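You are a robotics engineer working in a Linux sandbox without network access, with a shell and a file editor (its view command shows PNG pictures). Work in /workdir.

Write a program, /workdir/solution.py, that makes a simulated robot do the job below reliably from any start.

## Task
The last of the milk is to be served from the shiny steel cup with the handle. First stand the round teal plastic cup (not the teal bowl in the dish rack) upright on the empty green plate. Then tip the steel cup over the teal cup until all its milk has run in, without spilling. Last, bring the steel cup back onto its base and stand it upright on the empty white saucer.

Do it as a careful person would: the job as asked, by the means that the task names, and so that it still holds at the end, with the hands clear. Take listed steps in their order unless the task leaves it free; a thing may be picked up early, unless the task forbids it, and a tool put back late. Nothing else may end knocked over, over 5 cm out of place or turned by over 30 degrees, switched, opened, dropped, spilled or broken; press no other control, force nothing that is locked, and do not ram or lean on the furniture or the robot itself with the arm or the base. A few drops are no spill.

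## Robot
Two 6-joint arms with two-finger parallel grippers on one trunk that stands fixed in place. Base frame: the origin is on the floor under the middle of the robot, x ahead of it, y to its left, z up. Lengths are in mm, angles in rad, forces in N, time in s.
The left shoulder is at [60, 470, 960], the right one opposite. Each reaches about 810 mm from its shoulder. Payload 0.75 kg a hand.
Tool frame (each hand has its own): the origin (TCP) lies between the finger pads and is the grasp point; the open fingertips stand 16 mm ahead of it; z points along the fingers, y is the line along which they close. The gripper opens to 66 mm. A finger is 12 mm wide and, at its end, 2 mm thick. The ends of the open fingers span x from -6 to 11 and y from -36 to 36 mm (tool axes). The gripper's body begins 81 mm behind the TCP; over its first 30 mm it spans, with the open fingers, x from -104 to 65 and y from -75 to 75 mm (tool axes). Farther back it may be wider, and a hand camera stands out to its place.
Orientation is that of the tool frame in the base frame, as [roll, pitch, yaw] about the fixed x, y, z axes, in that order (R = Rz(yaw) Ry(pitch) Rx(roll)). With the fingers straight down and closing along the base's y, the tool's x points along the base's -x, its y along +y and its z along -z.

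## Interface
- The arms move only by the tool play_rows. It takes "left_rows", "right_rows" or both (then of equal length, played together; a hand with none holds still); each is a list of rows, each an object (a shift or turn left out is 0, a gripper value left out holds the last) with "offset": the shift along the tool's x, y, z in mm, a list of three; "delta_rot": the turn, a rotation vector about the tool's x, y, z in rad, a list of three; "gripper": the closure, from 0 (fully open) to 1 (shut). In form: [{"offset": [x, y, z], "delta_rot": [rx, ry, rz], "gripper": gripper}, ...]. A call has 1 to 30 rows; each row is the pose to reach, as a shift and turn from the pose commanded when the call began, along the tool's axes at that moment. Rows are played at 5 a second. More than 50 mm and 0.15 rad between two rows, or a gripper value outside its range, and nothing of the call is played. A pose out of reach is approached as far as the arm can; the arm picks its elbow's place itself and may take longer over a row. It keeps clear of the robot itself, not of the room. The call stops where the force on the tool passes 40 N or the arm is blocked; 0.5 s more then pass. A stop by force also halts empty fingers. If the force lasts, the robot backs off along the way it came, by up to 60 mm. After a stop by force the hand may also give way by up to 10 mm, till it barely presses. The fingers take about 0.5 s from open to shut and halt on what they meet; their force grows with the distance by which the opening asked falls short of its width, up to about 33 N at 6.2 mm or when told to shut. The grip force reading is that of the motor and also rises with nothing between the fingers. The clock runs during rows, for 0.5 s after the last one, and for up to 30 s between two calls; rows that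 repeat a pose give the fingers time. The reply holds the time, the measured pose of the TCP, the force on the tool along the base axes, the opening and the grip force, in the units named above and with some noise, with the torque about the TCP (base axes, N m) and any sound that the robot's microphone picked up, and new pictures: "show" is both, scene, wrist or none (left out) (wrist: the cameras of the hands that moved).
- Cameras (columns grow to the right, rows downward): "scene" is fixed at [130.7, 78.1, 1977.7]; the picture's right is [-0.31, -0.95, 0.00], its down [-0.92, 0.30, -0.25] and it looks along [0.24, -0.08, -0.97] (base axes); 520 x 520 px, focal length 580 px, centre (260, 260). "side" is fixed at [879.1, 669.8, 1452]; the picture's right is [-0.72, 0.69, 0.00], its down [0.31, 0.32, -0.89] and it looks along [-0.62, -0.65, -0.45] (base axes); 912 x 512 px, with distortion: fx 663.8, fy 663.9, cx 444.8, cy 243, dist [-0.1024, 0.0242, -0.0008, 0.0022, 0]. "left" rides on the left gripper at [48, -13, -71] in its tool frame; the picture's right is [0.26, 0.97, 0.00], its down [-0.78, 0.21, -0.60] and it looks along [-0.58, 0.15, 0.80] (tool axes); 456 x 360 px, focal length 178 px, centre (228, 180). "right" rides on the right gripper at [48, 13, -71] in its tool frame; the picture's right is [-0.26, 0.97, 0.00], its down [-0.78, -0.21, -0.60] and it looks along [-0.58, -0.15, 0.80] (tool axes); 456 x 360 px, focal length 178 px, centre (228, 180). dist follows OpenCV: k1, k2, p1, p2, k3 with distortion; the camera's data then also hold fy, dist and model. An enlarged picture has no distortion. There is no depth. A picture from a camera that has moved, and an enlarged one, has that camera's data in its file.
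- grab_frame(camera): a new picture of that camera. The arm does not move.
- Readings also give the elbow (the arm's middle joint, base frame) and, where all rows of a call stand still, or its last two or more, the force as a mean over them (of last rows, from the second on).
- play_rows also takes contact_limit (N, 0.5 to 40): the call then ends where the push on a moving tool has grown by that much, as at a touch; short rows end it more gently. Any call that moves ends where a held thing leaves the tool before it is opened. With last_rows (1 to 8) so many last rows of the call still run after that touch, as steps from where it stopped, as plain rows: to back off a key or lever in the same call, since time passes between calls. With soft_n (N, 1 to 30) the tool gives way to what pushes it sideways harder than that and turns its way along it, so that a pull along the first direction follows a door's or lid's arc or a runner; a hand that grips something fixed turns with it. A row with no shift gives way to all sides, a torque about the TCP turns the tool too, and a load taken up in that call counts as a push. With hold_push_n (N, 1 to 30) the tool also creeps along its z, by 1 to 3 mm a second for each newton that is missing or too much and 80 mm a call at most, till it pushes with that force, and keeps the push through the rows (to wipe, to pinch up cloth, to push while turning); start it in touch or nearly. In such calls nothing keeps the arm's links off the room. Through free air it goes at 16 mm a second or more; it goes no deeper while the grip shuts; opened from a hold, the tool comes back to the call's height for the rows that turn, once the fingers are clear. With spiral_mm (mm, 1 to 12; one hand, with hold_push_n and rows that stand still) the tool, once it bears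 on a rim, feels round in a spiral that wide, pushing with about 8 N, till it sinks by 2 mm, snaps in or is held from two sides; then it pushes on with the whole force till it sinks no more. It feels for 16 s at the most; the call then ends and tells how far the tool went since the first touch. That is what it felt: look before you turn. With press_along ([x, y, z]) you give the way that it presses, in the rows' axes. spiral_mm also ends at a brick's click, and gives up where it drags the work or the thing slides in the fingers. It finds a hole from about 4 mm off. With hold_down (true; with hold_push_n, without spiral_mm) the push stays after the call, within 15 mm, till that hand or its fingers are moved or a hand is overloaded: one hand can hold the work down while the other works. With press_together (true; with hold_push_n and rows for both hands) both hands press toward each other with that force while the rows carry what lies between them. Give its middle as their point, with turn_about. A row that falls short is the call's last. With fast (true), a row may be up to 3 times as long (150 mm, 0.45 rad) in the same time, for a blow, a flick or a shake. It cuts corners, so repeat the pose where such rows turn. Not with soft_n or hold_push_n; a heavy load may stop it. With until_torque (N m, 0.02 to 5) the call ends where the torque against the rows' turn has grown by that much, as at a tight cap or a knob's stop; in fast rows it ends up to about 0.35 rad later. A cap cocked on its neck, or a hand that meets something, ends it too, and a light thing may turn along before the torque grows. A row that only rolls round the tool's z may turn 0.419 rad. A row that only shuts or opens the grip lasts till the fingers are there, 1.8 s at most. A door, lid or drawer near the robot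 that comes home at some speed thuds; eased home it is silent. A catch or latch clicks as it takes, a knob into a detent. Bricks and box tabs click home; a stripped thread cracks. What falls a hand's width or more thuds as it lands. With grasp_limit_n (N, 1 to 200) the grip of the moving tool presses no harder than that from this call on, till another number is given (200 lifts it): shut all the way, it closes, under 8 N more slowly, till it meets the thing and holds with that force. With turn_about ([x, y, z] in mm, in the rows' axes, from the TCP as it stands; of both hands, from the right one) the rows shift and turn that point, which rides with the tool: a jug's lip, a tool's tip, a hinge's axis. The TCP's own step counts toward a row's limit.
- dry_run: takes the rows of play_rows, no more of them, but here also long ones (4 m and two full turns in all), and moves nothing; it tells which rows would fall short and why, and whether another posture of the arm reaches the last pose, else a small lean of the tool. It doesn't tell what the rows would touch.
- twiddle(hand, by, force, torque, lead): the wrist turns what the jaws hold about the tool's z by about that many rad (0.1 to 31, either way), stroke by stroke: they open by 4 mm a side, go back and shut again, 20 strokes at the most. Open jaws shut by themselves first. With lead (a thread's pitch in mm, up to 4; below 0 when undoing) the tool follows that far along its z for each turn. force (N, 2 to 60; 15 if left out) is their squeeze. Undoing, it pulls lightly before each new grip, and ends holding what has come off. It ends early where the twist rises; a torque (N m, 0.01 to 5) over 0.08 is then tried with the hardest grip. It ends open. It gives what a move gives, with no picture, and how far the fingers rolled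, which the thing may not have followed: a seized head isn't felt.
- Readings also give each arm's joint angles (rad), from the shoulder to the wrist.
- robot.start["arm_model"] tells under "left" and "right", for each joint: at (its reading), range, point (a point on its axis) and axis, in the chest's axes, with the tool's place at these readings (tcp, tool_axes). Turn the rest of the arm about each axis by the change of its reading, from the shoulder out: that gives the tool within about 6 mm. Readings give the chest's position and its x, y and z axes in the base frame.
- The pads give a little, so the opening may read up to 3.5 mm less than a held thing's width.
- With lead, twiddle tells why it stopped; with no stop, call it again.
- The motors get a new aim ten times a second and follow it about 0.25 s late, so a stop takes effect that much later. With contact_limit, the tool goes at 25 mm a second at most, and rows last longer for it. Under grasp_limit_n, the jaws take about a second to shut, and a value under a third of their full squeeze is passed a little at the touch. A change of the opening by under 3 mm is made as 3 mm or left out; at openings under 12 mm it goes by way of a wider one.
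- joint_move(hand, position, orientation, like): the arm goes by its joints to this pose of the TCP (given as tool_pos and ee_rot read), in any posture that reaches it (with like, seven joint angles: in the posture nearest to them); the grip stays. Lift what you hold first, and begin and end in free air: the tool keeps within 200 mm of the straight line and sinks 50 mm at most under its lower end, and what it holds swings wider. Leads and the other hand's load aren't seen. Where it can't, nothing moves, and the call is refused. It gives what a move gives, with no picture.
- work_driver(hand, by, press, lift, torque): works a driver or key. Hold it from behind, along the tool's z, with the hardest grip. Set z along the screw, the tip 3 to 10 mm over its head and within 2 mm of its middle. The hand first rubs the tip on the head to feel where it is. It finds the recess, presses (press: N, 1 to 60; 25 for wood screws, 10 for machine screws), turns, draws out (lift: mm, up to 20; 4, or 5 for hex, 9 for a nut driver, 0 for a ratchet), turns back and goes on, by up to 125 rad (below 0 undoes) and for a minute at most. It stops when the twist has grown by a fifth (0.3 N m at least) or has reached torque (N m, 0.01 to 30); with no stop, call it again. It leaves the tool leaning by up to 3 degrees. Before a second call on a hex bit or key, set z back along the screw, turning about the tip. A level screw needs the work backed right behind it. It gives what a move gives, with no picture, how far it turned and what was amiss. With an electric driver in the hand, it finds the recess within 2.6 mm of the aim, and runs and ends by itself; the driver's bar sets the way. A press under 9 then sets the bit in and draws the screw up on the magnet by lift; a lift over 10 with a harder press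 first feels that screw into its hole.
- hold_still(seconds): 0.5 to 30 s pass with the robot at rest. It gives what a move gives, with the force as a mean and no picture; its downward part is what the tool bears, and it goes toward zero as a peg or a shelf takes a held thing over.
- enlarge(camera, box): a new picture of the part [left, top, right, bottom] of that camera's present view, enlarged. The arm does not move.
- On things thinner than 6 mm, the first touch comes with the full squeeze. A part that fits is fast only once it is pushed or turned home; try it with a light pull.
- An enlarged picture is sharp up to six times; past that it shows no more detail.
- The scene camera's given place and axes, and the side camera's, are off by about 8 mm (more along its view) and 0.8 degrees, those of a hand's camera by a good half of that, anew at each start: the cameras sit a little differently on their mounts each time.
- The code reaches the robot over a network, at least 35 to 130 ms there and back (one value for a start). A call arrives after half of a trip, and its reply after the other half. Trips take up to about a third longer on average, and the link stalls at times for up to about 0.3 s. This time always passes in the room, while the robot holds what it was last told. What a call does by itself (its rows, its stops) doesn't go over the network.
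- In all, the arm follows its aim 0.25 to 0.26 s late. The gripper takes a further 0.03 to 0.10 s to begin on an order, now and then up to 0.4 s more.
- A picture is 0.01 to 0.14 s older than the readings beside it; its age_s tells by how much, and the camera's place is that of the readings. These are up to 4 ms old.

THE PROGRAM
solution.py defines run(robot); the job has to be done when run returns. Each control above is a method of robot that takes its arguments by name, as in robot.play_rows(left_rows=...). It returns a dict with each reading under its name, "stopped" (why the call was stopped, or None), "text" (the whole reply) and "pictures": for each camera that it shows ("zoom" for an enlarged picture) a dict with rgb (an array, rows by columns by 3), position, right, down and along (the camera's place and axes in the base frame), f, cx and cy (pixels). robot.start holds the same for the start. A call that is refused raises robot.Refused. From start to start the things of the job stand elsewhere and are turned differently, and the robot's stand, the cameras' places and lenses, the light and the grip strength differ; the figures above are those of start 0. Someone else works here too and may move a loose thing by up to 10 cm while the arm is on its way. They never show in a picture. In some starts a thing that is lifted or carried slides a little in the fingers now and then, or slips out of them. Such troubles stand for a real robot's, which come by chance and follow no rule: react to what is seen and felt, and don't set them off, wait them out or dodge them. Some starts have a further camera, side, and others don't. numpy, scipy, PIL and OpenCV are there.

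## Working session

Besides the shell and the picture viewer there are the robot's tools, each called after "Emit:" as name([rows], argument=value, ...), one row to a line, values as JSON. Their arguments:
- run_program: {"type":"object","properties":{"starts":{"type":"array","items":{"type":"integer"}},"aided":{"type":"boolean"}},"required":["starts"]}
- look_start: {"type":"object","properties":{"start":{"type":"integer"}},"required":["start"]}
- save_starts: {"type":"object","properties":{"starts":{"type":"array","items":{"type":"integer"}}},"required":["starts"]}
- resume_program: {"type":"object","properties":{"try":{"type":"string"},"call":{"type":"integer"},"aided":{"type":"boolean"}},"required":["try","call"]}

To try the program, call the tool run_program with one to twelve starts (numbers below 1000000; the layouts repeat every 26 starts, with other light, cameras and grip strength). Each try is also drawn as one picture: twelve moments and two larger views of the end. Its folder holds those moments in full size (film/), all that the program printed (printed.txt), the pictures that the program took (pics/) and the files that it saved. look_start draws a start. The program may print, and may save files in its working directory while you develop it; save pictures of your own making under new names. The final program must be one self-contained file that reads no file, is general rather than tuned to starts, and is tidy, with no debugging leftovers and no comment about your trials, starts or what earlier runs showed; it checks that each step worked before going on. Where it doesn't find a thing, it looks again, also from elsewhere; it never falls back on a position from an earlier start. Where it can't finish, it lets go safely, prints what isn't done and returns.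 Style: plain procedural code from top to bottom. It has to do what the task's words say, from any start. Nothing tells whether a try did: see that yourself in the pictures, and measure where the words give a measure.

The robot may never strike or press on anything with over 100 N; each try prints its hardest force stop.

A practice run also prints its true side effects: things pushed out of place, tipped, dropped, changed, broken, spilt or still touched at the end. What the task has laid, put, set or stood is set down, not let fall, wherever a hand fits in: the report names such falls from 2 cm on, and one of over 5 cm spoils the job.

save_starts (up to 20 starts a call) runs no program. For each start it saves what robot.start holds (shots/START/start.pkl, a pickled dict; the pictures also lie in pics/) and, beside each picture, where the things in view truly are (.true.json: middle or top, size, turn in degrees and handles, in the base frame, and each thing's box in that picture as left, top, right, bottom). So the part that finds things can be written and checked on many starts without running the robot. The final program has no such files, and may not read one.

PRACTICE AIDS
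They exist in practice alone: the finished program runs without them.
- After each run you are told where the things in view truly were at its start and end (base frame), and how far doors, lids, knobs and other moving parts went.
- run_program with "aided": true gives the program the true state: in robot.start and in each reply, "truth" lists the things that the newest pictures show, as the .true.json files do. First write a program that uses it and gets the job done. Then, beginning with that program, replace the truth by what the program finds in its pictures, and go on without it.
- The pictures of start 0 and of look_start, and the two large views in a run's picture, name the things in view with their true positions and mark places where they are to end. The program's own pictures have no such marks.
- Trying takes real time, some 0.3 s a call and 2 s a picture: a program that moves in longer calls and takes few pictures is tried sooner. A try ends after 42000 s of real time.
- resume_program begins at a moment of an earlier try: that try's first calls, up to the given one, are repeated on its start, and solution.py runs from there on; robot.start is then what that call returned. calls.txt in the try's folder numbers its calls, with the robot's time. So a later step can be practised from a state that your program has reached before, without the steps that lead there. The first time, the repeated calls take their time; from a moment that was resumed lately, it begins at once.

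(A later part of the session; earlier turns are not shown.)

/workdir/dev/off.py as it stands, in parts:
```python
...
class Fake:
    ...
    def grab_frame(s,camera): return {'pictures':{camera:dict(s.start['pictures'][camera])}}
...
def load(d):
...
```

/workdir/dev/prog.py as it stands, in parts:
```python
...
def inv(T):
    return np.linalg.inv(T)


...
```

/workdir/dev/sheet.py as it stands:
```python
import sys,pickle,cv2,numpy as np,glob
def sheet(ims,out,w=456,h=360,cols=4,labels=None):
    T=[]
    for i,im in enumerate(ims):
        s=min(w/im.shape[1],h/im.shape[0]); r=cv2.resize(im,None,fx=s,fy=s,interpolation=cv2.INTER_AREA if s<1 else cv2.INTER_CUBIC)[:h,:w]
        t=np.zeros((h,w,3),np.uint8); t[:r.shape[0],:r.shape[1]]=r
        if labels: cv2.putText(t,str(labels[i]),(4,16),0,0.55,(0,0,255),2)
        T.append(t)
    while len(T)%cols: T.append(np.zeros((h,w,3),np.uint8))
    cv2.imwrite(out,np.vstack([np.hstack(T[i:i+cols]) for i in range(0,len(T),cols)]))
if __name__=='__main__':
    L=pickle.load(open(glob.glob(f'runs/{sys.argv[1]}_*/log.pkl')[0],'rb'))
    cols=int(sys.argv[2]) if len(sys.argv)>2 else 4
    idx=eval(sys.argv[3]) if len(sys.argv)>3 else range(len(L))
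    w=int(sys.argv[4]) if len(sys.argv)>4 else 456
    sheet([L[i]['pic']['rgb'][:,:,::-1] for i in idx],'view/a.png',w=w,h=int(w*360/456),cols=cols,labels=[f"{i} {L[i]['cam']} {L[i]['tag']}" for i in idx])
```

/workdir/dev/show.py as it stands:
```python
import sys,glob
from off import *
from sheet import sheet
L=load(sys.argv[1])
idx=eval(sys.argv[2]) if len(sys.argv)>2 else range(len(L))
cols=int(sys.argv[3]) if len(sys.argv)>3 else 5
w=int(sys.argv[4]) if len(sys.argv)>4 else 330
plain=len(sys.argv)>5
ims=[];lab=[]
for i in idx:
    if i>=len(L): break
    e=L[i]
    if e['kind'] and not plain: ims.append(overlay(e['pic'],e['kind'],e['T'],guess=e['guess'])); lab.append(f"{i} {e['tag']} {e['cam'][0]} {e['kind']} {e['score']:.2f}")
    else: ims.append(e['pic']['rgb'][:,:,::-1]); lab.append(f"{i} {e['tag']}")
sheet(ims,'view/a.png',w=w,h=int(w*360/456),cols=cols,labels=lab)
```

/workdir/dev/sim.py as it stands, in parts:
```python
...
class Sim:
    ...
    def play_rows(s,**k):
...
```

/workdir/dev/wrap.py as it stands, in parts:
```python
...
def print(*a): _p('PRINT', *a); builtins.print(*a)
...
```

View /workdir/view/a.png

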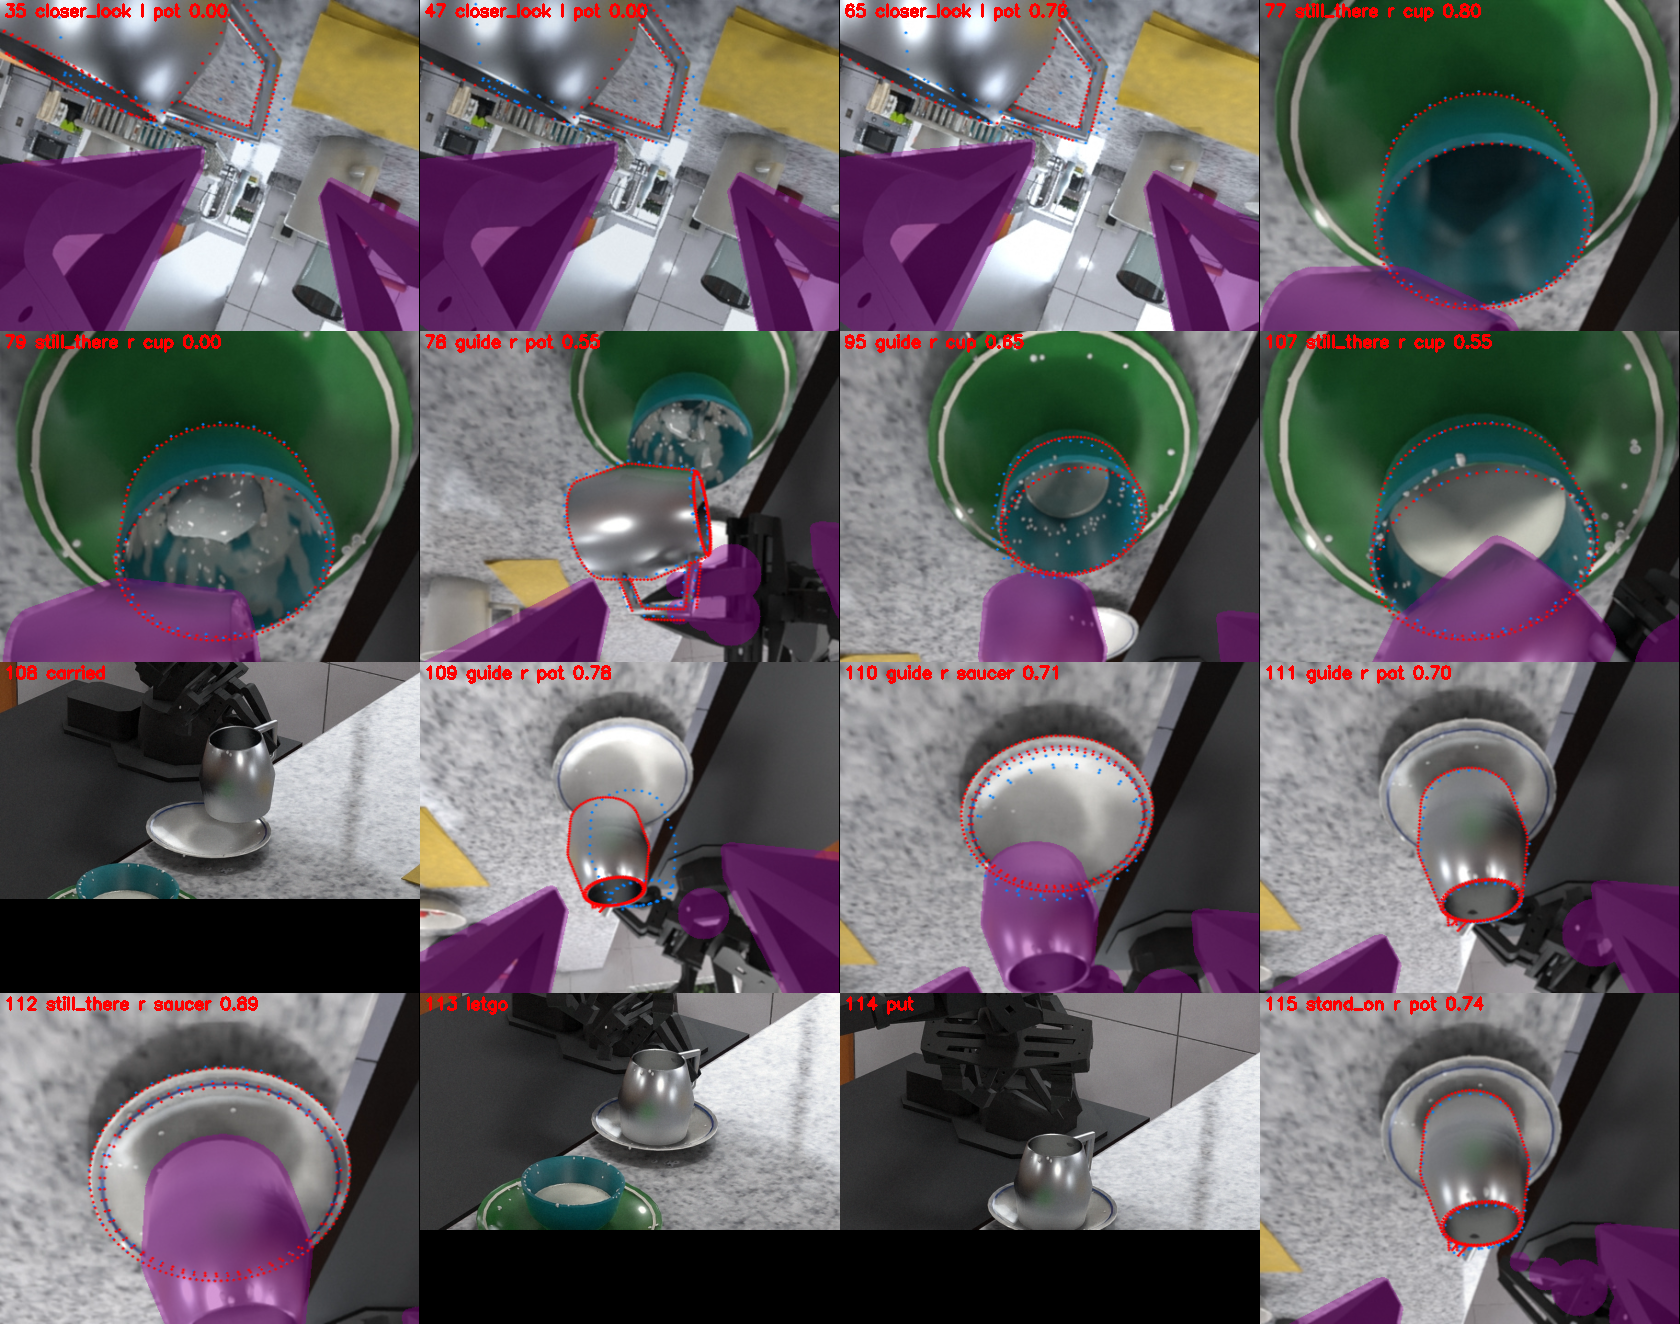

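```bash
cd /workdir; grep -v "^\[.*\]      " runs/028_start19/out.txt | cut -c1-190 | grep -v "find scene \(plate\|cup\)" | grep -v "still_there\|guide $\|tip to" | sed -n 1,140p | grep -n "saucer\|PRINT\|take \|carry\|slide\|!!\|put_down\|let_go"
```

```text
7:[   9.5 c12]   #1 search scene saucer 0.93 [379.5 195.8 907.3] yaw -0 lean [0.4 0. ] moved [-2.  -3.8  7.3] true [382. 184.] foot 900.0 yaw -163 tilt 0
10:[   9.5 c16] take right cup side=0 q=[ 25.3  37.1  58.    1.9  66.4 -43.2]
19:[  34.5 c32] carry [ 344.9 -222.1  948.7] yaw 10 lean [0. 0.]
33:[  55.0 c48] put_down [ 349.9 -237.4  905.2] yaw 10 lean [0. 0.]
35:[  60.1 c54] let_go [ 353.2 -233.9  905.6] yaw 10 lean [ 1.1 -1.5]
39:[  73.9 c63]   #23 find scene saucer 0.93 [379.3 195.5 908. ] yaw -0 lean [0.3 0.1] moved [-0.6 -1.1  8. ] true [382. 184.] foot 900.0 yaw -163 tilt 0
41:[  73.9 c65] take left pot side=0 q=[-40.5  39.1  55.6  -3.2  43.2 -17.3]
48:[  91.6 c77] slide [524.1  56.4 900. ] yaw -75 lean [0. 0.]
51:[  96.8 c79] put_down [527.3  56.7 898. ] yaw -75 lean [0. 0.]
53:[ 100.1 c84] let_go [527.8  53.6 897. ] yaw -75 lean [-1.2 -0.3]
56:[ 111.5 c91]   #35 find scene saucer 0.93 [379.3 195.6 907.9] yaw -0 lean [0.3 0.1] moved [-0.6 -1.   7.9] true [382. 184.] foot 900.0 yaw -163 tilt 0
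58:[ 111.5 c93] take right pot side=-1 q=[ 54.2  42.   64.6 -62.1  42.8  89.2]
66:[ 133.1 c108] slide [526.5  57.7 900. ] yaw -83 lean [0. 0.]
70:[ 134.7 c110] carry [ 339.7 -244.7 1006.3] yaw -120 lean [0. 0.]
90:[ 192.0 c144] stand_on saucer
91:[ 195.8 c145] PRINT Trying again, because the right arm does not reach the white saucer
93:[ 196.8 c146] carry [529.3 -83.5 939.3] yaw -132 lean [0. 0.]
96:[ 206.4 c151] put_down [529.3 -83.5 907.3] yaw -132 lean [0. 0.]
98:[ 213.1 c160] let_go [530.6 -82.9 919. ] yaw -132 lean [ 0.6 -0.9]
100:[ 223.3 c167]   #64 find scene saucer 0.93 [379.3 195.5 908. ] yaw -0 lean [0.2 0.1] moved [-0.6 -1.   8. ] true [382. 184.] foot 900.0 yaw -163 tilt 0
102:[ 223.3 c169] take right pot side=0 q=[ 40.   33.2  62.4 -14.3  54.1  -0.8]
109:[ 241.6 c182] slide [489.2 -89.  900. ] yaw -171 lean [0. 0.]
112:[ 246.3 c184] put_down [494.9 -93.4 906.3] yaw -171 lean [0. 0.]
114:[ 249.8 c189] let_go [494.6 -92.1 905.7] yaw -170 lean [ 0.4 -0.4]
117:[ 260.8 c196]   #76 find scene saucer 0.93 [379.3 195.5 908. ] yaw -0 lean [0.2 0.1] moved [-0.6 -1.   8. ] true [382. 184.] foot 900.0 yaw -163 tilt 0
119:[ 260.8 c198] take left pot side=-1 q=[-50.5  37.1  73.5 -59.3  23.6  77.9]
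126:[ 280.0 c210] slide [481.9 -89.  900. ] yaw -176 lean [0. 0.]
129:[ 282.4 c212] stand_on saucer
130:[ 282.4 c212] carry [379.9 196.6 946.5] yaw 161 lean [0. 0.]
136:[ 296.6 c220]   #87 guide right saucer 0.27 [392.7 233.  911. ] yaw -0 lean [ 2.7 -1.2] moved [12.7 36.5 11. ] true [399. 248.] foot 894.0 yaw 156 tilt 6
137:[ 296.6 c222]   #88 search right saucer 0.35 [401.7 244.7 897.6] yaw 1 lean [ 2.5 -3.9] moved [ -6.3 -13.8  19.6] true [399. 248.] foot 894.0 yaw 156 tilt 6
138:[ 296.6 c222] PRINT Trying again, because the white saucer is not where it was
140:[ 305.3 c224] carry [483.4 -87.5 926.5] yaw 172 lean [0. 0.]
```

```bash
cd /workdir; for s in 2 11; do echo == $s; grep -v "^\[.*\]      " runs/028_start$s/out.txt | cut -c1-190 | grep -B7 -A3 "PRINT Try"; done; ls runs/028_start19
```

```text
== 2
[  61.6 c53]   -> place [ 437.3 -182.5  912.4] held [ 428.1 -182.4  929.1] yaw 8 lean [-1.1  9.1]
[  64.9 c55] guide 
[  64.9 c56]   #21 guide left cup 0.72 [ 442.4 -157.4  921.2] yaw -47 lean [4.5 0.7] moved [-0.4 10.4  3. ] true [ 434. -158.] foot 916.0 yaw 85 tilt 3
[  64.9 c57]   #22 still_there left plate 0.97 [ 444.3 -168.   894.4] yaw -1 lean [ 0.  -2.7] moved [ 0.3 -0.4 -0. ] true [ 434. -158.] foot 900.0 yaw 86 tilt 0
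[  64.9 c57]   -> place [ 434.  -191.6  904.7] held [ 434.1 -178.   933.2] yaw 8 lean [4.6 3.4]
[  67.3 c58] put_down [ 434.  -191.6  914.7] yaw 8 lean [0. 0.]
[  72.5 c63]    !! stopped in row 1 (right hand): the held thing left the tool; the commanded pose is now the measured one ['stopped in row 1 (right hand): the held thing left the tool; the 
[  72.5 c63] PRINT Trying again, because the right arm was stopped: stopped in row 1 (right hand): the held thing left the tool; the commanded pose is now the measured one
[  72.5 c63] clear_hands 
[  73.5 c65]   #23 peek letgo true [ 437. -166.] foot 895.0 yaw 86 tilt 27 | held [ 434.1 -189.6  912.6] yaw 8 lean [-0.  -0.6]
[  73.5 c65] let_go [ 434.1 -189.6  912.6] yaw 8 lean [-0.  -0.6]
== 11
[ 103.2 c76]   #29 peek carried true [ 323.2 -106.9] foot 989.0 yaw 154 tilt 4 | held [333.2 -87.1 998.9] yaw 170 lean [-0.  -0.2]
[ 103.2 c76]   -> [333.2 -87.1 998.9] yaw 170 lean [-0.  -0.2] opening 9.6
[ 103.2 c76] post_watch 
[ 109.2 c77]   -> right [ 390.2 -214.3 1137.7] q=[ 20.6   9.   71.7  38.4  98.2 -84.9]
[ 109.2 c77] guide 
[ 109.2 c78]   #30 guide right pot 0.52 [ 329.7 -111.2 1035.3] yaw 170 lean [-1.9  2.2] moved [ -5.1 -23.3  34.6] true [ 325.2 -107.9] foot 990.0 yaw 154 tilt 4
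[ 109.2 c79]   #31 guide right cup 0.60 [342.5 -98.3 892.9] yaw 24 lean [-2.8  3.2] moved [-14.5  -8.5 -17.1] true [347. -81.] foot 909.0 yaw 63 tilt 0
[ 109.2 c79] PRINT Trying again, because the steel cup is not seen where the hand holds it
[ 109.2 c79] clear_hands 
[ 118.1 c81] carry [571.1  55.7 932. ] yaw -160 lean [0. 0.]
[ 127.0 c85]   #32 peek carried true [572.   31.3] foot 918.0 yaw -176 tilt 5 | held [571.5  56.5 929.5] yaw -160 lean [-0.1  0.4]
calls.txt
film
film.png
log.pkl
out.txt
pics
printed.txt
solution.py
```

```bash
cd /workdir; cut -c1-200 runs/028_start19/out.txt | awk '/280.0 c210. slide/{f=1} f' | head -50; python3 dev/show.py 028_start19 "[83,84,85,86,87,88]" 3 460 plain; cp view/a.png view/b.png; python3 dev/show.py 028_start11 "[29,30,31]" 3 460
```

```text
[ 280.0 c210] slide [481.9 -89.  900. ] yaw -176 lean [0. 0.]
[ 282.4 c211]      left 8 [411.1 -94.1 947.4] F [ 13.1 -13.4  -6.5] o 7.1 q [ 53.2  35.8  77.8  64.7  18.2 -81.9]
[ 282.4 c212]   #84 peek slid true [479.  -84.7] foot 900.0 yaw -176 tilt 0 | held [483.4 -87.5 894.2] yaw -176 lean [ 0.  -0.4]
[ 282.4 c212]   -> [483.4 -87.5 894.2] yaw -176 lean [ 0.  -0.4] opening 7.1
[ 282.4 c212] stand_on saucer
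[ 282.4 c212] carry [379.9 196.6 946.5] yaw 161 lean [0. 0.]
[ 284.8 c213]      left 8 [408.7 -94.3 981.8] F [  1.1  -2.1 -11.9] o 7.1 q [ 53.3  33.4  74.4  48.8  22.6 -64.1]
[ 285.9 c214]      left 3 [411.9 -93.5 995.4] F [  1.9  -5.3 -10.6] o 7.1 q [ 53.   32.6  73.7  48.6  22.8 -64.5]
[ 291.1 c215]      left 23 [ 311.8  219.4 1003.1] F [11.4 -6.2 -4.8] o 6.7 q [  15.9   -5.7  128.9   69.4   66.8 -126.3]
[ 291.9 c216]      left 1 [ 311.6  219.3 1003.2] F [ 0.2  2.  -4.9] o 6.7 q [  16.2   -5.9  128.5   68.4   66.6 -123.8]
[ 291.9 c217]   #85 peek carried true [331. 187.] foot 886.0 yaw 110 tilt 38 | held [380.3 195.9 950. ] yaw 160 lean [-0.4 -0.2]
[ 291.9 c217]   -> [380.3 195.9 950. ] yaw 160 lean [-0.4 -0.2] opening 6.7
[ 291.9 c217] post_watch 
[ 296.6 c218]      right 19 [ 330.1   74.  1091.8] F [ -9.7 -19.9  -8.6] o 66.0 q [ 59.6  28.6  50.9  13.3  65.1 -21.8]
[ 296.6 c218]   -> right [ 330.1   74.  1091.8] q=[ 59.7  28.4  51.1  13.3  64.9 -21.7]
[ 296.6 c218] guide 
[ 296.6 c219]   #86 guide right pot 0.39 [347.6 222.  997.9] yaw 161 lean [1.6 1.2] moved [-33.   25.9  42.1] true [331. 187.] foot 886.0 yaw 110 tilt 38
[ 296.6 c220]   #87 guide right saucer 0.27 [392.7 233.  911. ] yaw -0 lean [ 2.7 -1.2] moved [12.7 36.5 11. ] true [399. 248.] foot 894.0 yaw 156 tilt 6
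[ 296.6 c222]   #88 search right saucer 0.35 [401.7 244.7 897.6] yaw 1 lean [ 2.5 -3.9] moved [ -6.3 -13.8  19.6] true [399. 248.] foot 894.0 yaw 156 tilt 6
[ 296.6 c222] PRINT Trying again, because the white saucer is not where it was
[ 296.6 c222] clear_hands 
[ 300.7 c223]      left 2 [ 311.9  219.2 1003.5] F [ 1.2 -0.4 -3.9] o 6.6 q [  16.4   -6.   128.3   68.    66.4 -123.5]
[ 305.3 c224]      right 20 [ 299.9 -470.7 1160. ] F [8.6 1.3 7.4] o 66.0 q [ -0.8 -33.1 103.1   0.7  88.9  -0.7]
[ 305.3 c224] carry [483.4 -87.5 926.5] yaw 172 lean [0. 0.]
[ 307.4 c225]      left 1 [ 311.8  219.8 1003.9] F [-7.2  0.1 -0.3] o 6.6 q [  16.2   -5.9  128.2   67.9   66.7 -123.2]
[ 312.5 c226]      left 23 [414.2 -79.3 980.5] F [-12.4  14.5   2.5] o 6.2 q [ 48.1  35.1  72.4  62.   35.6 -84.8]
[ 312.5 c227]   #89 peek carried true [460. -88.] foot 889.0 yaw 157 tilt 31 | held [485.4 -87.6 926.2] yaw 172 lean [-0.   0.6]
[ 312.5 c227]   -> [485.4 -87.6 926.2] yaw 172 lean [-0.   0.6] opening 6.2
[ 312.5 c227] put_down [483.4 -87.5 894.5] yaw 172 lean [0. 0.]
[ 313.8 c228]      left 3 [409.9 -80.  970.5] F [ 3.8 -3.6  7.7] o 6.2 q [ 48.5  35.3  74.1  64.6  34.6 -88.6]
[ 314.6 c229]      left 1 [409.6 -80.2 969.9] F [ 2.  -1.5  8.7] o 6.2 q [ 48.5  35.3  74.4  65.4  34.4 -89.5]
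[ 315.4 c230]      left 1 [409.6 -80.4 969.4] F [ 0.1 -0.7  8.6] o 6.2 q [ 48.5  35.3  74.6  66.   34.2 -90.3]
[ 316.2 c231]      left 1 [409.6 -80.7 966.3] F [0.  0.4 9. ] o 6.2 q [ 48.5  35.5  74.8  66.5  34.  -91. ]
[ 316.9 c232]      left 1 [409.4 -80.8 965.4] F [ 0.7  0.4 10.3] o 6.2 q [ 48.6  35.6  75.   67.4  33.7 -91.8]
[ 317.7 c233]      left 1 [408.7 -81.  964.6] F [ 1.  -0.1  9.9] o 6.2 q [ 48.6  35.6  75.3  68.2  33.6 -92.9]
[ 317.7 c234]   #90 peek letgo true [459. -85.] foot 896.0 yaw 164 tilt 20 | held [481.1 -91.1 912.1] yaw 172 lean [-0.9 -0.8]
[ 317.7 c234] let_go [481.1 -91.1 912.1] yaw 172 lean [-0.9 -0.8]
[ 319.9 c235]      left 2 [408.2 -81.3 964.5] F [ 0.   0.2 -0.6] o 24.2 q [ 48.6  35.6  75.3  68.3  33.7 -93. ]
[ 322.6 c236]      left 11 [ 405.   -36.1 1027.7] F [ 11.2 -11.8  -2.4] o 24.2 q [ 45.6  23.8  84.4  69.5  35.2 -95.9]
[ 324.2 c237]      left 2 [ 404.7  -36.4 1028.7] F [-0.2 -0.1 -0.5] o 65.8 q [ 45.6  23.8  84.4  69.9  35.2 -96.2]
[ 324.2 c238]   #91 peek put  | held 
[ 329.2 c239]      left 21 [ 299.2  470.  1163. ] F [ 8.2 -1.2  6.8] o 65.8 q [ -0.4 -33.3 102.8   0.5  89.   -0.5]
[ 329.2 c240]   #92 find scene plate 0.99 [ 345.6 -222.1  901.2] yaw -0 lean [ 0.5 -0.5] moved [ 0.7 -0.2  1.2] true [ 347. -233.] foot 900.0 yaw 104 tilt 0
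[ 329.2 c241]   #93 find scene saucer 0.92 [397.7 260.8 908.9] yaw 1 lean [0.1 0. ] moved [-3.9 16.   8.9] true [401. 249.] foot 900.0 yaw 154 tilt 0
[ 329.2 c242]   #94 find scene cup 0.74 [ 344.9 -222.7  944.2] yaw 37 lean [-1.1  0.1] moved [-7.   1.4 34.2] true [ 352. -234.] foot 909.0 yaw -39 tilt 0
[ 329.2 c243]   #95 find scene pot 0.66 [468.  -67.7 895.3] yaw -117 lean [ 0.8 -0.2] moved [-13.1  23.4  -4.7] true [466.2 -81. ] foot 900.0 yaw -117 tilt 0
[ 329.2 c243] take right pot side=0 q=[ 42.3  35.9  54.1   2.9  69.4 -53.4]
[ 329.2 c243] overlook 
[ 335.9 c244]      right 15 [ 405.7  -99.6 1097.1] F [-10.1 -12.6  -7.3] o 66.0 q [47.5 15.9 64.3 -1.5 78.8  2.8]
[ 335.9 c245]   #96 closer_look right pot 0.67 [474.7 -84.6 895.9] yaw -119 lean [-1.3 -1.2] moved [  9.6 -15.9  -4.1] true [466.2 -81. ] foot 900.0 yaw -117 tilt 0
```

View /workdir/view/b.png

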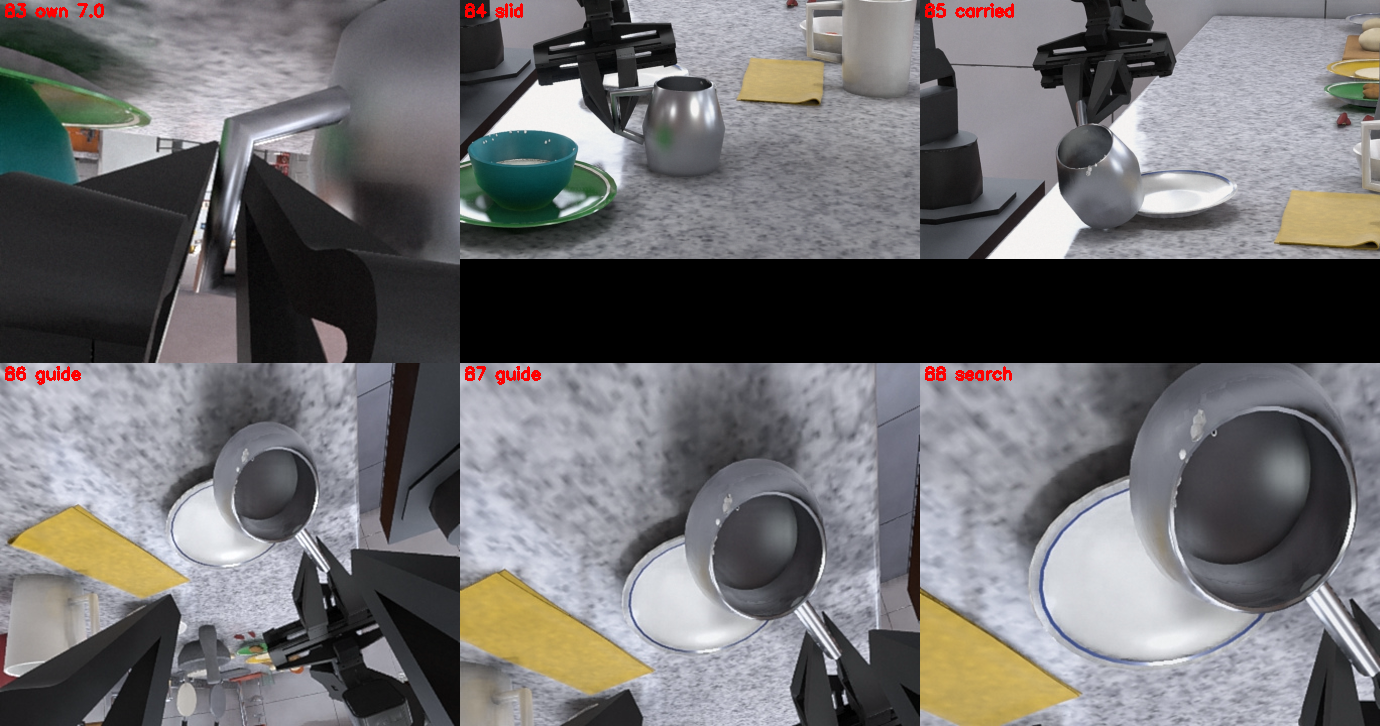

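View /workdir/view/a.png

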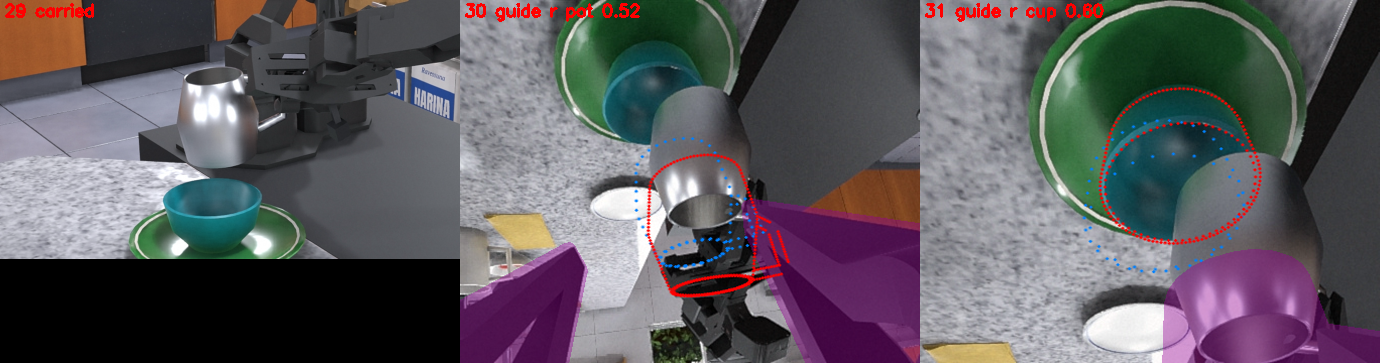

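```bash
cd /workdir; for f in runs/02[2-8]_start*/out.txt; do awk -v f=$f '/take (left|right) pot side=-?1/{g=1; t=$0; sub(/.*take/,"",t)} /take .* side=0/{g=0} g&&/peek taken/{p=$0; sub(/.*true/,"",p); sub(/\| held.*yaw/,"held yaw",p); sub(/lean.*/,"",p)} g&&/-> opening/{o=$0; sub(/.*opening/,"",o); n=0} g&&/peek carried/{c=$0; sub(/.*foot/,"",c); sub(/\| held.*yaw/,"held yaw",c); sub(/lean.*/,"",c); if(n==0) print substr(f,6,12), t, "| o", o, "|", c; else print "                      then", c; n++}' $f; done | cut -c1-200
```

```text
024_start0/o  left pot side=1 q=[ -45.7   16.3  109.1   87.7   31.  -116.5] | o  9.4 level 3.2 grasp off [ 0.9 -0.6  0.4] |  1004.0 yaw 49 tilt 2 held yaw 57 
                      then  932.0 yaw 118 tilt 7 held yaw 125 
024_start12/  right pot side=-1 q=[ 45.8  50.9  47.8  42.5  31.9 -43.1] | o  9.4 level -0.4 grasp off [-0.1 -1.2  0.7] |  930.0 yaw -64 tilt 3 held yaw -69 
024_start12/  right pot side=-1 q=[ 59.2  42.8  63.1 -52.5  27.6  71. ] | o  9.6 level -1.3 grasp off [0.1 0.6 0.6] |  994.0 yaw -75 tilt 3 held yaw -74 
                      then  949.0 yaw -65 tilt 2 held yaw -64 
024_start18/  left pot side=-1 q=[-29.   29.7  86.8 -73.   24.   94.2] | o  9.4 level -1.4 grasp off [-1.2  1.3 -0.2] |  996.0 yaw -166 tilt 3 held yaw -173 
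                      then  945.0 yaw 173 tilt 2 held yaw 164 
024_start3/o  right pot side=1 q=[  27.6   20.6  102.1   78.7   41.7 -114.2] | o  7.0 level -11.6 grasp off [ 0.  -0.7  0.7] |  1003.0 yaw -163 tilt 1 held yaw -162 
                      then  944.0 yaw -166 tilt 4 held yaw -159 
028_start11/  left pot side=-1 q=[-48.1  52.9  43.9  35.1  30.4 -33.5] | o  9.4 level 0.0 grasp off [-0.9  0.   1.3] |  989.0 yaw 154 tilt 4 held yaw 170 
                      then  918.0 yaw -176 tilt 5 held yaw -160 
028_start11/  left pot side=-1 q=[-34.2  36.7  74.3 -66.7  43.   96.5] | o  9.4 level 4.8 grasp off [-0.  -0.6  0.5] |  994.0 yaw 173 tilt 1 held yaw 171 
                      then  942.0 yaw 152 tilt 6 held yaw 156 
028_start12/  left pot side=1 q=[ -37.7   17.7  106.8   94.3   19.6 -114.8] | o  9.4 level -1.2 grasp off [-3.  -0.1 -0.7] |  995.0 yaw 46 tilt 1 held yaw 50 
                      then  928.0 yaw 93 tilt 1 held yaw 90 
028_start12/  left pot side=1 q=[ -39.2   20.3  102.6   83.9   30.4 -111.6] | o  9.4 level 1.8 grasp off [-1.  -0.4  1.2] |  996.0 yaw 53 tilt 1 held yaw 58 
                      then  936.0 yaw 86 tilt 7 held yaw 79 
028_start19/  right pot side=-1 q=[ 54.2  42.   64.6 -62.1  42.8  89.2] | o  9.6 level 7.3 grasp off [ 0.3 -0.1  0.4] |  986.0 yaw -117 tilt 3 held yaw -120 
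                      then  918.0 yaw -137 tilt 5 held yaw -132 
028_start19/  left pot side=-1 q=[-50.5  37.1  73.5 -59.3  23.6  77.9] | o  7.0 level -5.5 grasp off [0.1 0.1 1.3] |  886.0 yaw 110 tilt 38 held yaw 160 
                      then  889.0 yaw 157 tilt 31 held yaw 172 
028_start19/  left pot side=-1 q=[-54.3  22.7  98.8 -79.9  34.6 109.9] | o  9.1 level -2.8 grasp off [0.5 1.3 0.4] |  943.0 yaw 160 tilt 9 held yaw 162 
028_start2/o  right pot side=-1 q=[ 59.   38.   71.9 -65.5  41.9  93.7] | o  9.0 level -6.9 grasp off [-2.6  1.3 -0.1] |  991.0 yaw -107 tilt 7 held yaw -105 
                      then  932.0 yaw -81 tilt 14 held yaw -83 
```

```bash
cd /workdir; cat > dev/t30.py <<'E'
import sys,glob,os
from off import *
from sheet import sheet
ims=[];lab=[]
for d in sorted(glob.glob('runs/02[5-9]_*')+glob.glob('runs/03*')):
    n=os.path.basename(d)
    if len(sys.argv)>1 and not any(n.startswith(a) for a in sys.argv[1:]): continue
    try: L=load(n)
    except Exception as e: continue
    for i,e in enumerate(L):
        if e['kind'] is None and e['tag'].startswith('own') and float(e['tag'][4:])>6.85:
            ims.append(e['pic']['rgb'][:,:,::-1]); lab.append(f"{n} {i} {e['tag']} {e['cam'][0]}")
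sheet(ims,'view/a.png',w=400,h=316,cols=4,labels=lab)
E
cd /workdir; PYTHONPATH=$PYTHONPATH:dev python3 dev/t30.py
```

```text
(no output)
```

View /workdir/view/a.png

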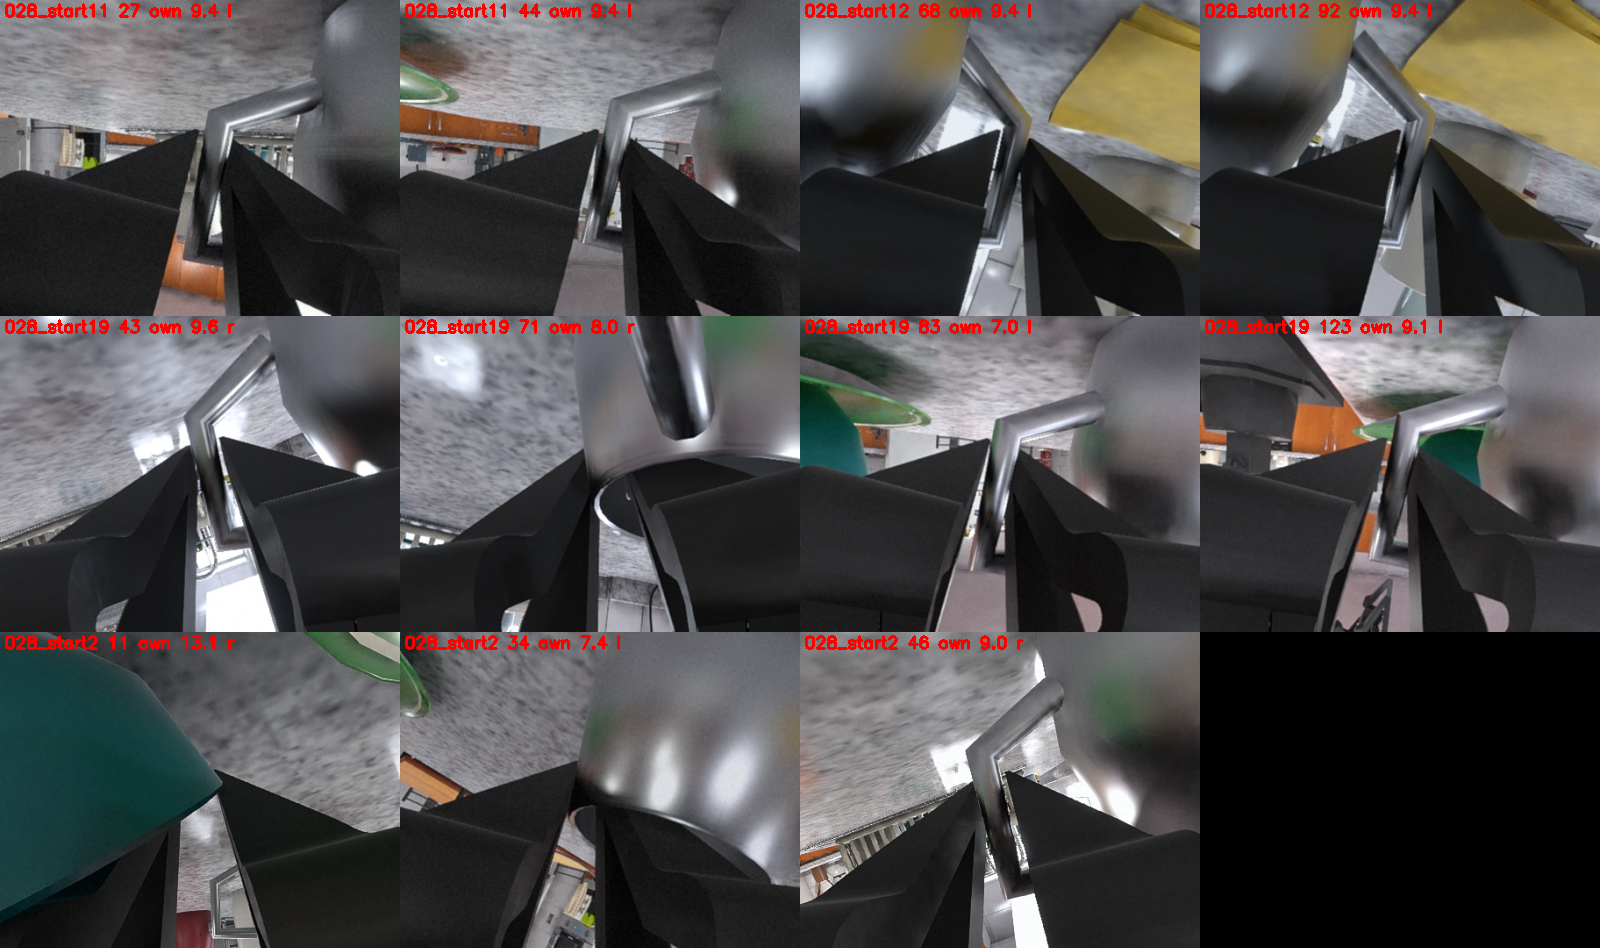

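```bash
cd /workdir; cut -c1-200 runs/028_start19/out.txt | awk '/260.8 c198. take/{f=1} f' | head -24; sed -n 200,214p runs/028_start19/calls.txt | cut -c1-200; cut -c1-200 runs/024_start3/out.txt | awk '/take right pot side=1/{f=1} f' | head -24
```

```text
[ 260.8 c198] take left pot side=-1 q=[-50.5  37.1  73.5 -59.3  23.6  77.9]
[ 260.8 c198] overlook 
[ 268.0 c199]      left 21 [ 432.   -27.6 1074.9] F [-14.   19.8  -8. ] o 65.8 q [53.7 36.3 38.7 -1.6 73.   2.2]
[ 268.0 c200]   #79 closer_look left pot 0.66 [519.1 -94.7 886.1] yaw -175 lean [ 1.6 -0.1] moved [ 15.1 -10.3 -13.9] true [505.  -95.7] foot 900.0 yaw -179 tilt 0
[ 272.3 c201]      left 11 [433.7 -56.  991.8] F [ 13.  -15.   -2.4] o 65.8 q [ 48.5  29.8  78.6  54.   24.9 -72.3]
[ 272.3 c202]   #80 closer_look left pot 0.68 [ 507.5 -102.6  892.5] yaw -175 lean [-0.4  0.7] moved [-11.6  -7.8   6.4] true [505.  -95.7] foot 900.0 yaw -179 tilt 0
[ 274.4 c203]      left 2 [434.7 -54.4 992.8] F [ 7.1 -9.1 -4.3] o 22.1 q [ 48.4  29.5  79.1  55.4  24.6 -73.8]
[ 275.8 c204]      left 4 [424.4 -78.1 969.2] F [-9.1 12.1  1.9] o 22.1 q [ 51.   33.4  77.3  57.5  21.5 -74.3]
[ 275.8 c205]   #81 closer_look left pot 0.70 [ 509.  -102.4  894.3] yaw -175 lean [-0.8  0. ] moved [1.5 0.2 1.8] true [505.  -95.7] foot 900.0 yaw -179 tilt 0
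[ 277.6 c206]      left 4 [433.8 -98.4 954.4] F [-9.7 13.9  1.9] o 22.1 q [ 51.6  38.7  71.1  55.8  21.2 -71.8]
[ 278.8 c207]      left 3 [ 437.9 -108.7  948.3] F [-10.6  14.9   3.4] o 22.1 q [ 52.1  41.2  67.7  53.5  21.1 -69.7]
[ 280.0 c208]      left 2 [ 437.2 -109.4  948.1] F [-4.6  8.2  3.5] o 7.0 q [ 52.2  41.3  67.6  53.5  21.  -69.8]
[ 280.0 c209]   #82 peek taken true [504.9 -98.1] foot 900.0 yaw -174 tilt 1 | held [ 509.  -101.7  894.5] yaw -175 lean [ 0. -0.]
[ 280.0 c210]   -> opening 7.0 level -5.5 grasp off [0.1 0.1 1.3]
[ 280.0 c210] slide [481.9 -89.  900. ] yaw -176 lean [0. 0.]
[ 282.4 c211]      left 8 [411.1 -94.1 947.4] F [ 13.1 -13.4  -6.5] o 7.1 q [ 53.2  35.8  77.8  64.7  18.2 -81.9]
[ 282.4 c212]   #84 peek slid true [479.  -84.7] foot 900.0 yaw -176 tilt 0 | held [483.4 -87.5 894.2] yaw -176 lean [ 0.  -0.4]
[ 282.4 c212]   -> [483.4 -87.5 894.2] yaw -176 lean [ 0.  -0.4] opening 7.1
[ 282.4 c212] stand_on saucer
[ 282.4 c212] carry [379.9 196.6 946.5] yaw 161 lean [0. 0.]
[ 284.8 c213]      left 8 [408.7 -94.3 981.8] F [  1.1  -2.1 -11.9] o 7.1 q [ 53.3  33.4  74.4  48.8  22.6 -64.1]
[ 285.9 c214]      left 3 [411.9 -93.5 995.4] F [  1.9  -5.3 -10.6] o 7.1 q [ 53.   32.6  73.7  48.6  22.8 -64.5]
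[ 291.1 c215]      left 23 [ 311.8  219.4 1003.1] F [11.4 -6.2 -4.8] o 6.7 q [  15.9   -5.7  128.9   69.4   66.8 -126.3]
[ 291.9 c216]      left 1 [ 311.6  219.3 1003.2] F [ 0.2  2.  -4.9] o 6.7 q [  16.2   -5.9  128.5   68.4   66.6 -123.8]
200 268.1 s enlarge
201 272.3 s play_rows
202 272.5 s enlarge
203 274.4 s play_rows
204 275.8 s play_rows
205 275.9 s enlarge
206 277.6 s play_rows
207 278.8 s play_rows
208 280.0 s play_rows
209 280.1 s enlarge
210 280.2 s enlarge
211 282.4 s play_rows
212 282.4 s enlarge
213 284.8 s play_rows
214 285.9 s play_rows
[ 168.4 c148] take right pot side=1 q=[  27.6   20.6  102.1   78.7   41.7 -114.2]
[ 168.4 c148] overlook 
[ 173.5 c149]      right 16 [ 468.  -138.  1095.7] F [-9.8 -8.7 -3.9] o 66.1 q [39.6 20.9 56.9 -1.2 81.7  3. ]
[ 173.5 c150]   #46 closer_look right pot 0.62 [ 559.5 -129.   901.1] yaw -179 lean [-2.1 -2.3] moved [ 21.8 -18.6   1.1] true [ 546.  -126.4] foot 900.0 yaw -178 tilt 0
[ 177.3 c151]      right 14 [ 475.7 -175.  1007.4] F [16.5  5.5 -1.6] o 66.1 q [  18.6   13.8  100.9   68.2   52.5 -106.8]
[ 177.3 c152]   #47 closer_look right pot 0.55 [ 536.8 -120.   882.8] yaw -179 lean [-2.2 -0.6] moved [-22.7   9.  -18.4] true [ 546.  -126.4] foot 900.0 yaw -178 tilt 0
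[ 178.8 c153]      right 2 [ 475.9 -175.7 1007.5] F [10.8  4.4 -4.4] o 22.3 q [  18.5   13.7  101.2   68.7   52.4 -107. ]
[ 180.6 c154]      right 6 [ 457.  -152.2  961.3] F [3.7 0.8 6.2] o 22.3 q [  23.2   15.9  107.2   75.4   44.7 -116. ]
[ 180.6 c155]   #48 closer_look right pot 0.65 [ 535.7 -114.7  888.8] yaw -179 lean [-2.7 -0.7] moved [-1.1  5.3  6. ] true [ 546.  -126.4] foot 900.0 yaw -178 tilt 0
[ 181.6 c156]      right 1 [ 454.  -145.1  960.4] F [-1.2 -1.7 -7.8] o 22.3 q [  24.6   15.7  106.6   72.9   43.4 -111.9]
[ 182.4 c157]      right 1 [ 454.3 -145.2  964.7] F [-1.3  0.8 -7.6] o 22.3 q [  24.5   15.5  106.4   73.2   43.7 -113. ]
[ 182.4 c158]   #49 closer_look right pot 0.67 [ 537.2 -115.5  889.4] yaw -179 lean [-3.3 -0.7] moved [ 1.5 -0.8  0.5] true [ 546.  -126.4] foot 900.0 yaw -178 tilt 0
[ 184.0 c159]      right 4 [ 462.5 -123.3  950.9] F [-11.9  -8.1   1.7] o 22.3 q [  27.    19.3  103.4   74.4   41.  -112.6]
[ 185.5 c160]      right 4 [ 464.8 -114.3  942.9] F [-12.8  -6.9   1.1] o 22.3 q [  28.1   21.   102.1   74.8   39.9 -112.5]
[ 186.7 c161]      right 2 [ 464.7 -112.9  942.4] F [-8.6 -4.6  0.3] o 7.0 q [  28.1   21.3  101.7   74.3   40.2 -112.2]
[ 186.7 c162]   #50 peek taken true [ 546. -125.] foot 900.0 yaw -180 tilt 1 | held [ 536.5 -112.4  888.4] yaw -179 lean [0. 0.]
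[ 186.7 c162]   -> opening 7.0 level -11.6 grasp off [ 0.  -0.7  0.7]
[ 186.7 c162] pour 
[ 186.7 c162] carry [ 324.5 -310.4  987.4] yaw -162 lean [0. 0.]
[ 190.0 c163]      right 12 [ 463.6 -113.3  997.1] F [ -0.6   0.1 -14.9] o 7.2 q [ 28.1  16.6  96.6  62.6  44.5 -96.2]
[ 191.2 c164]      right 3 [ 464.4 -113.2 1010.4] F [ -0.2   0.6 -13.5] o 7.2 q [ 28.1  15.4  96.1  62.4  44.6 -96.4]
[ 196.5 c165]      right 23 [ 254.7 -333.5 1040.8] F [12.7  0.9 -3.1] o 7.2 q [  -8.2  -25.4  135.9   54.8   87.8 -123.8]
[ 196.5 c166]   #51 peek carried true [ 332.2 -317.7] foot 1003.0 yaw -163 tilt 1 | held [ 324.  -311.8  987.8] yaw -162 lean [ 0.6 -0.7]
[ 196.5 c166]   -> [ 324.  -311.8  987.8] yaw -162 lean [ 0.6 -0.7] opening 7.2
```

```bash
cd /workdir; cp solution.py dev/solution_keep.py; cat > solution.py <<'E'
import numpy as np
from scipy.spatial.transform import Rotation as R
def run(robot):
    h='left'; out=open('out.txt','w',buffering=1)
    def pose(r):
        T=np.eye(4); T[:3,3]=r[h+'_tool_pos']; T[:3,:3]=R.from_euler('xyz',r[h+'_ee_rot']).as_matrix(); return T
    r=robot.start; T0=pose(r)
    def truth():
        p=robot.grab_frame(camera='side'); t=p['truth']; t=t['things'] if isinstance(t,dict) else t
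        t=[x for x in t if x['name']=='milk pot'][0]; return t['centre'],t['yaw'],t['tilt']
    def go(d):
        nonlocal r
        for _ in range(3):
            e=(np.linalg.inv(pose(r))@T0@np.r_[d,1])[:3]
            if np.abs(e).max()<1: break
            g=np.sign(e)*np.minimum(np.abs(e),1.5)
            r=robot.play_rows(left_rows=[{'offset':((e+g)*k/3).tolist()} for k in (1,2,3)])
    for d in [(0,0,0),(0,0,0),(0,0,-3),(0,0,-6),(0,0,-9),(0,0,-12),(0,0,-3),(0,0,0),(0,0,3),(0,0,6),(0,0,9),(0,0,12),(0,0,0),(4,0,0),(-4,0,0),(-8,0,0),(0,0,0),(0,3,0),(0,-3,0)]:
        go(np.array(d,float))
        r=robot.play_rows(left_rows=[{'gripper':1}]*2,grasp_limit_n=200)
        o1=r[h+'_opening']
        r=robot.play_rows(left_rows=[{'gripper':1}]*3)
        print(d,np.round((np.linalg.inv(T0)@pose(r))[:3,3],1),o1,r[h+'_opening'],r[h+'_grasp_force'],truth(),file=out)
        r=robot.play_rows(left_rows=[{'gripper':1-20/66}]*2)
E
```

```text
(no output)
```

Emit:
resume_program(try="028_start19", call=207, aided=true)

```text
start 19: the program ran to its end; ended at 418 s after 130 calls; force stops 0; side effects: none; picture: runs/029_start19/film.png
truly, at the start (base frame, mm): plastic cup middle [634.0, -245.0, 925.0], turned -63.0 degrees; bread plate middle [347.0, -233.0, 911.0], turned 104.0 degrees; milk pot middle [586.0, 36.0, 942.0], turned 153.0 degrees; saucer middle [382.0, 184.0, 911.0], turned -163.0 degrees; pestle middle [620.0, 580.0, 970.0], turned -90.0 degrees; strawberry middle [625.0, 414.0, 917.0], turned -91.0 degrees; fruit dish middle [640.0, 410.0, 921.0], turned -90.0 degrees; balm tin middle [445.0, -84.0, 1589.0], turned -90.0 degrees
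truly, at the end (base frame, mm): plastic cup middle [352.0, -234.0, 934.0], turned -39.0 degrees; bread plate middle [347.0, -233.0, 911.0], turned 104.0 degrees; milk pot middle [495.0, -118.0, 942.0], turned 13.0 degrees; saucer middle [382.0, 184.0, 911.0], turned -163.0 degrees; wiping cloth middle [564.0, 250.0, 901.0], its own corners [[516.0, 351.0, 901.0], [514.0, 153.0, 901.0], [519.0, 150.0, 903.0], [517.0, 349.0, 904.0]], 53% lying open; milk jug middle [657.0, 240.0, 960.0], turned 0.0 degrees
truly, parts that move: blender dial turns from 0 (shut) to 120 (open) degrees: 0 at the start, 0 to 0 on the way, 0 at the end
```

```bash
cd /workdir; cat runs/029_start19/out.txt
```

```text
(0, 0, 0) [-0.3 -0.6  0.6] 7.0 7.0 20.2 ([487.0, -100.0, 943.0], 6.0, 1)
(0, 0, 0) [ 3.2 -1.2  0.4] 9.1 9.1 20.8 ([487.0, -100.0, 942.0], 7.0, 0)
(0, 0, -3) [ 0.1  1.3 -3.7] 9.5 9.5 21.6 ([489.0, -100.0, 943.0], 6.0, 0)
(0, 0, -6) [-1.4 -0.1 -7. ] 9.5 9.5 21.2 ([488.0, -100.0, 943.0], 7.0, 0)
(0, 0, -9) [ -5.1   1.1 -12.1] 9.5 9.5 21.2 ([489.0, -101.0, 943.0], 7.0, 1)
(0, 0, -12) [  0.3  -1.7 -11.4] 9.5 9.5 21.3 ([487.0, -103.0, 943.0], 8.0, 0)
(0, 0, -3) [ 0.5 -1.7 -1.3] 9.2 9.2 20.9 ([489.0, -109.0, 943.0], 15.0, 0)
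(0, 0, 0) [-0.3  0.3  0.9] 9.5 9.5 20.8 ([491.0, -109.0, 943.0], 15.0, 0)
(0, 0, 3) [-2.3  1.5  3.5] 9.5 9.5 20.6 ([492.0, -108.0, 943.0], 15.0, 0)
(0, 0, 6) [-2.8 -2.7  6.2] 9.7 9.6 20.7 ([489.0, -109.0, 944.0], 16.0, 4)
(0, 0, 9) [-0.6  0.2  9. ] 9.5 9.5 20.8 ([491.0, -109.0, 943.0], 9.0, 3)
(0, 0, 12) [-0.9 -2.1 12.9] 9.5 9.5 20.2 ([489.0, -110.0, 944.0], 11.0, 6)
(0, 0, 0) [ 5.1  6.5 -1.7] 7.2 7.1 21.2 ([493.0, -104.0, 943.0], -6.0, 0)
(4, 0, 0) [ 4.1  2.9 -1.1] 7.2 7.1 21.4 ([490.0, -106.0, 943.0], -6.0, 0)
(-4, 0, 0) [-12.7  -1.9  -1.1] 9.5 9.5 21.0 ([489.0, -115.0, 944.0], 5.0, 2)
(-8, 0, 0) [-3.9 -2.   1.6] 9.5 9.5 21.1 ([491.0, -116.0, 943.0], 9.0, 1)
(0, 0, 0) [2.3 0.7 0.4] 0.0 0.0 17.1 ([493.0, -117.0, 942.0], 11.0, 0)
(0, 3, 0) [-3.2  6.5 -1.9] 0.0 0.0 16.7 ([495.0, -118.0, 942.0], 13.0, 0)
(0, -3, 0) [ 6.7 -4.3  1.9] 0.0 0.0 17.2 ([495.0, -118.0, 942.0], 13.0, 0)
```

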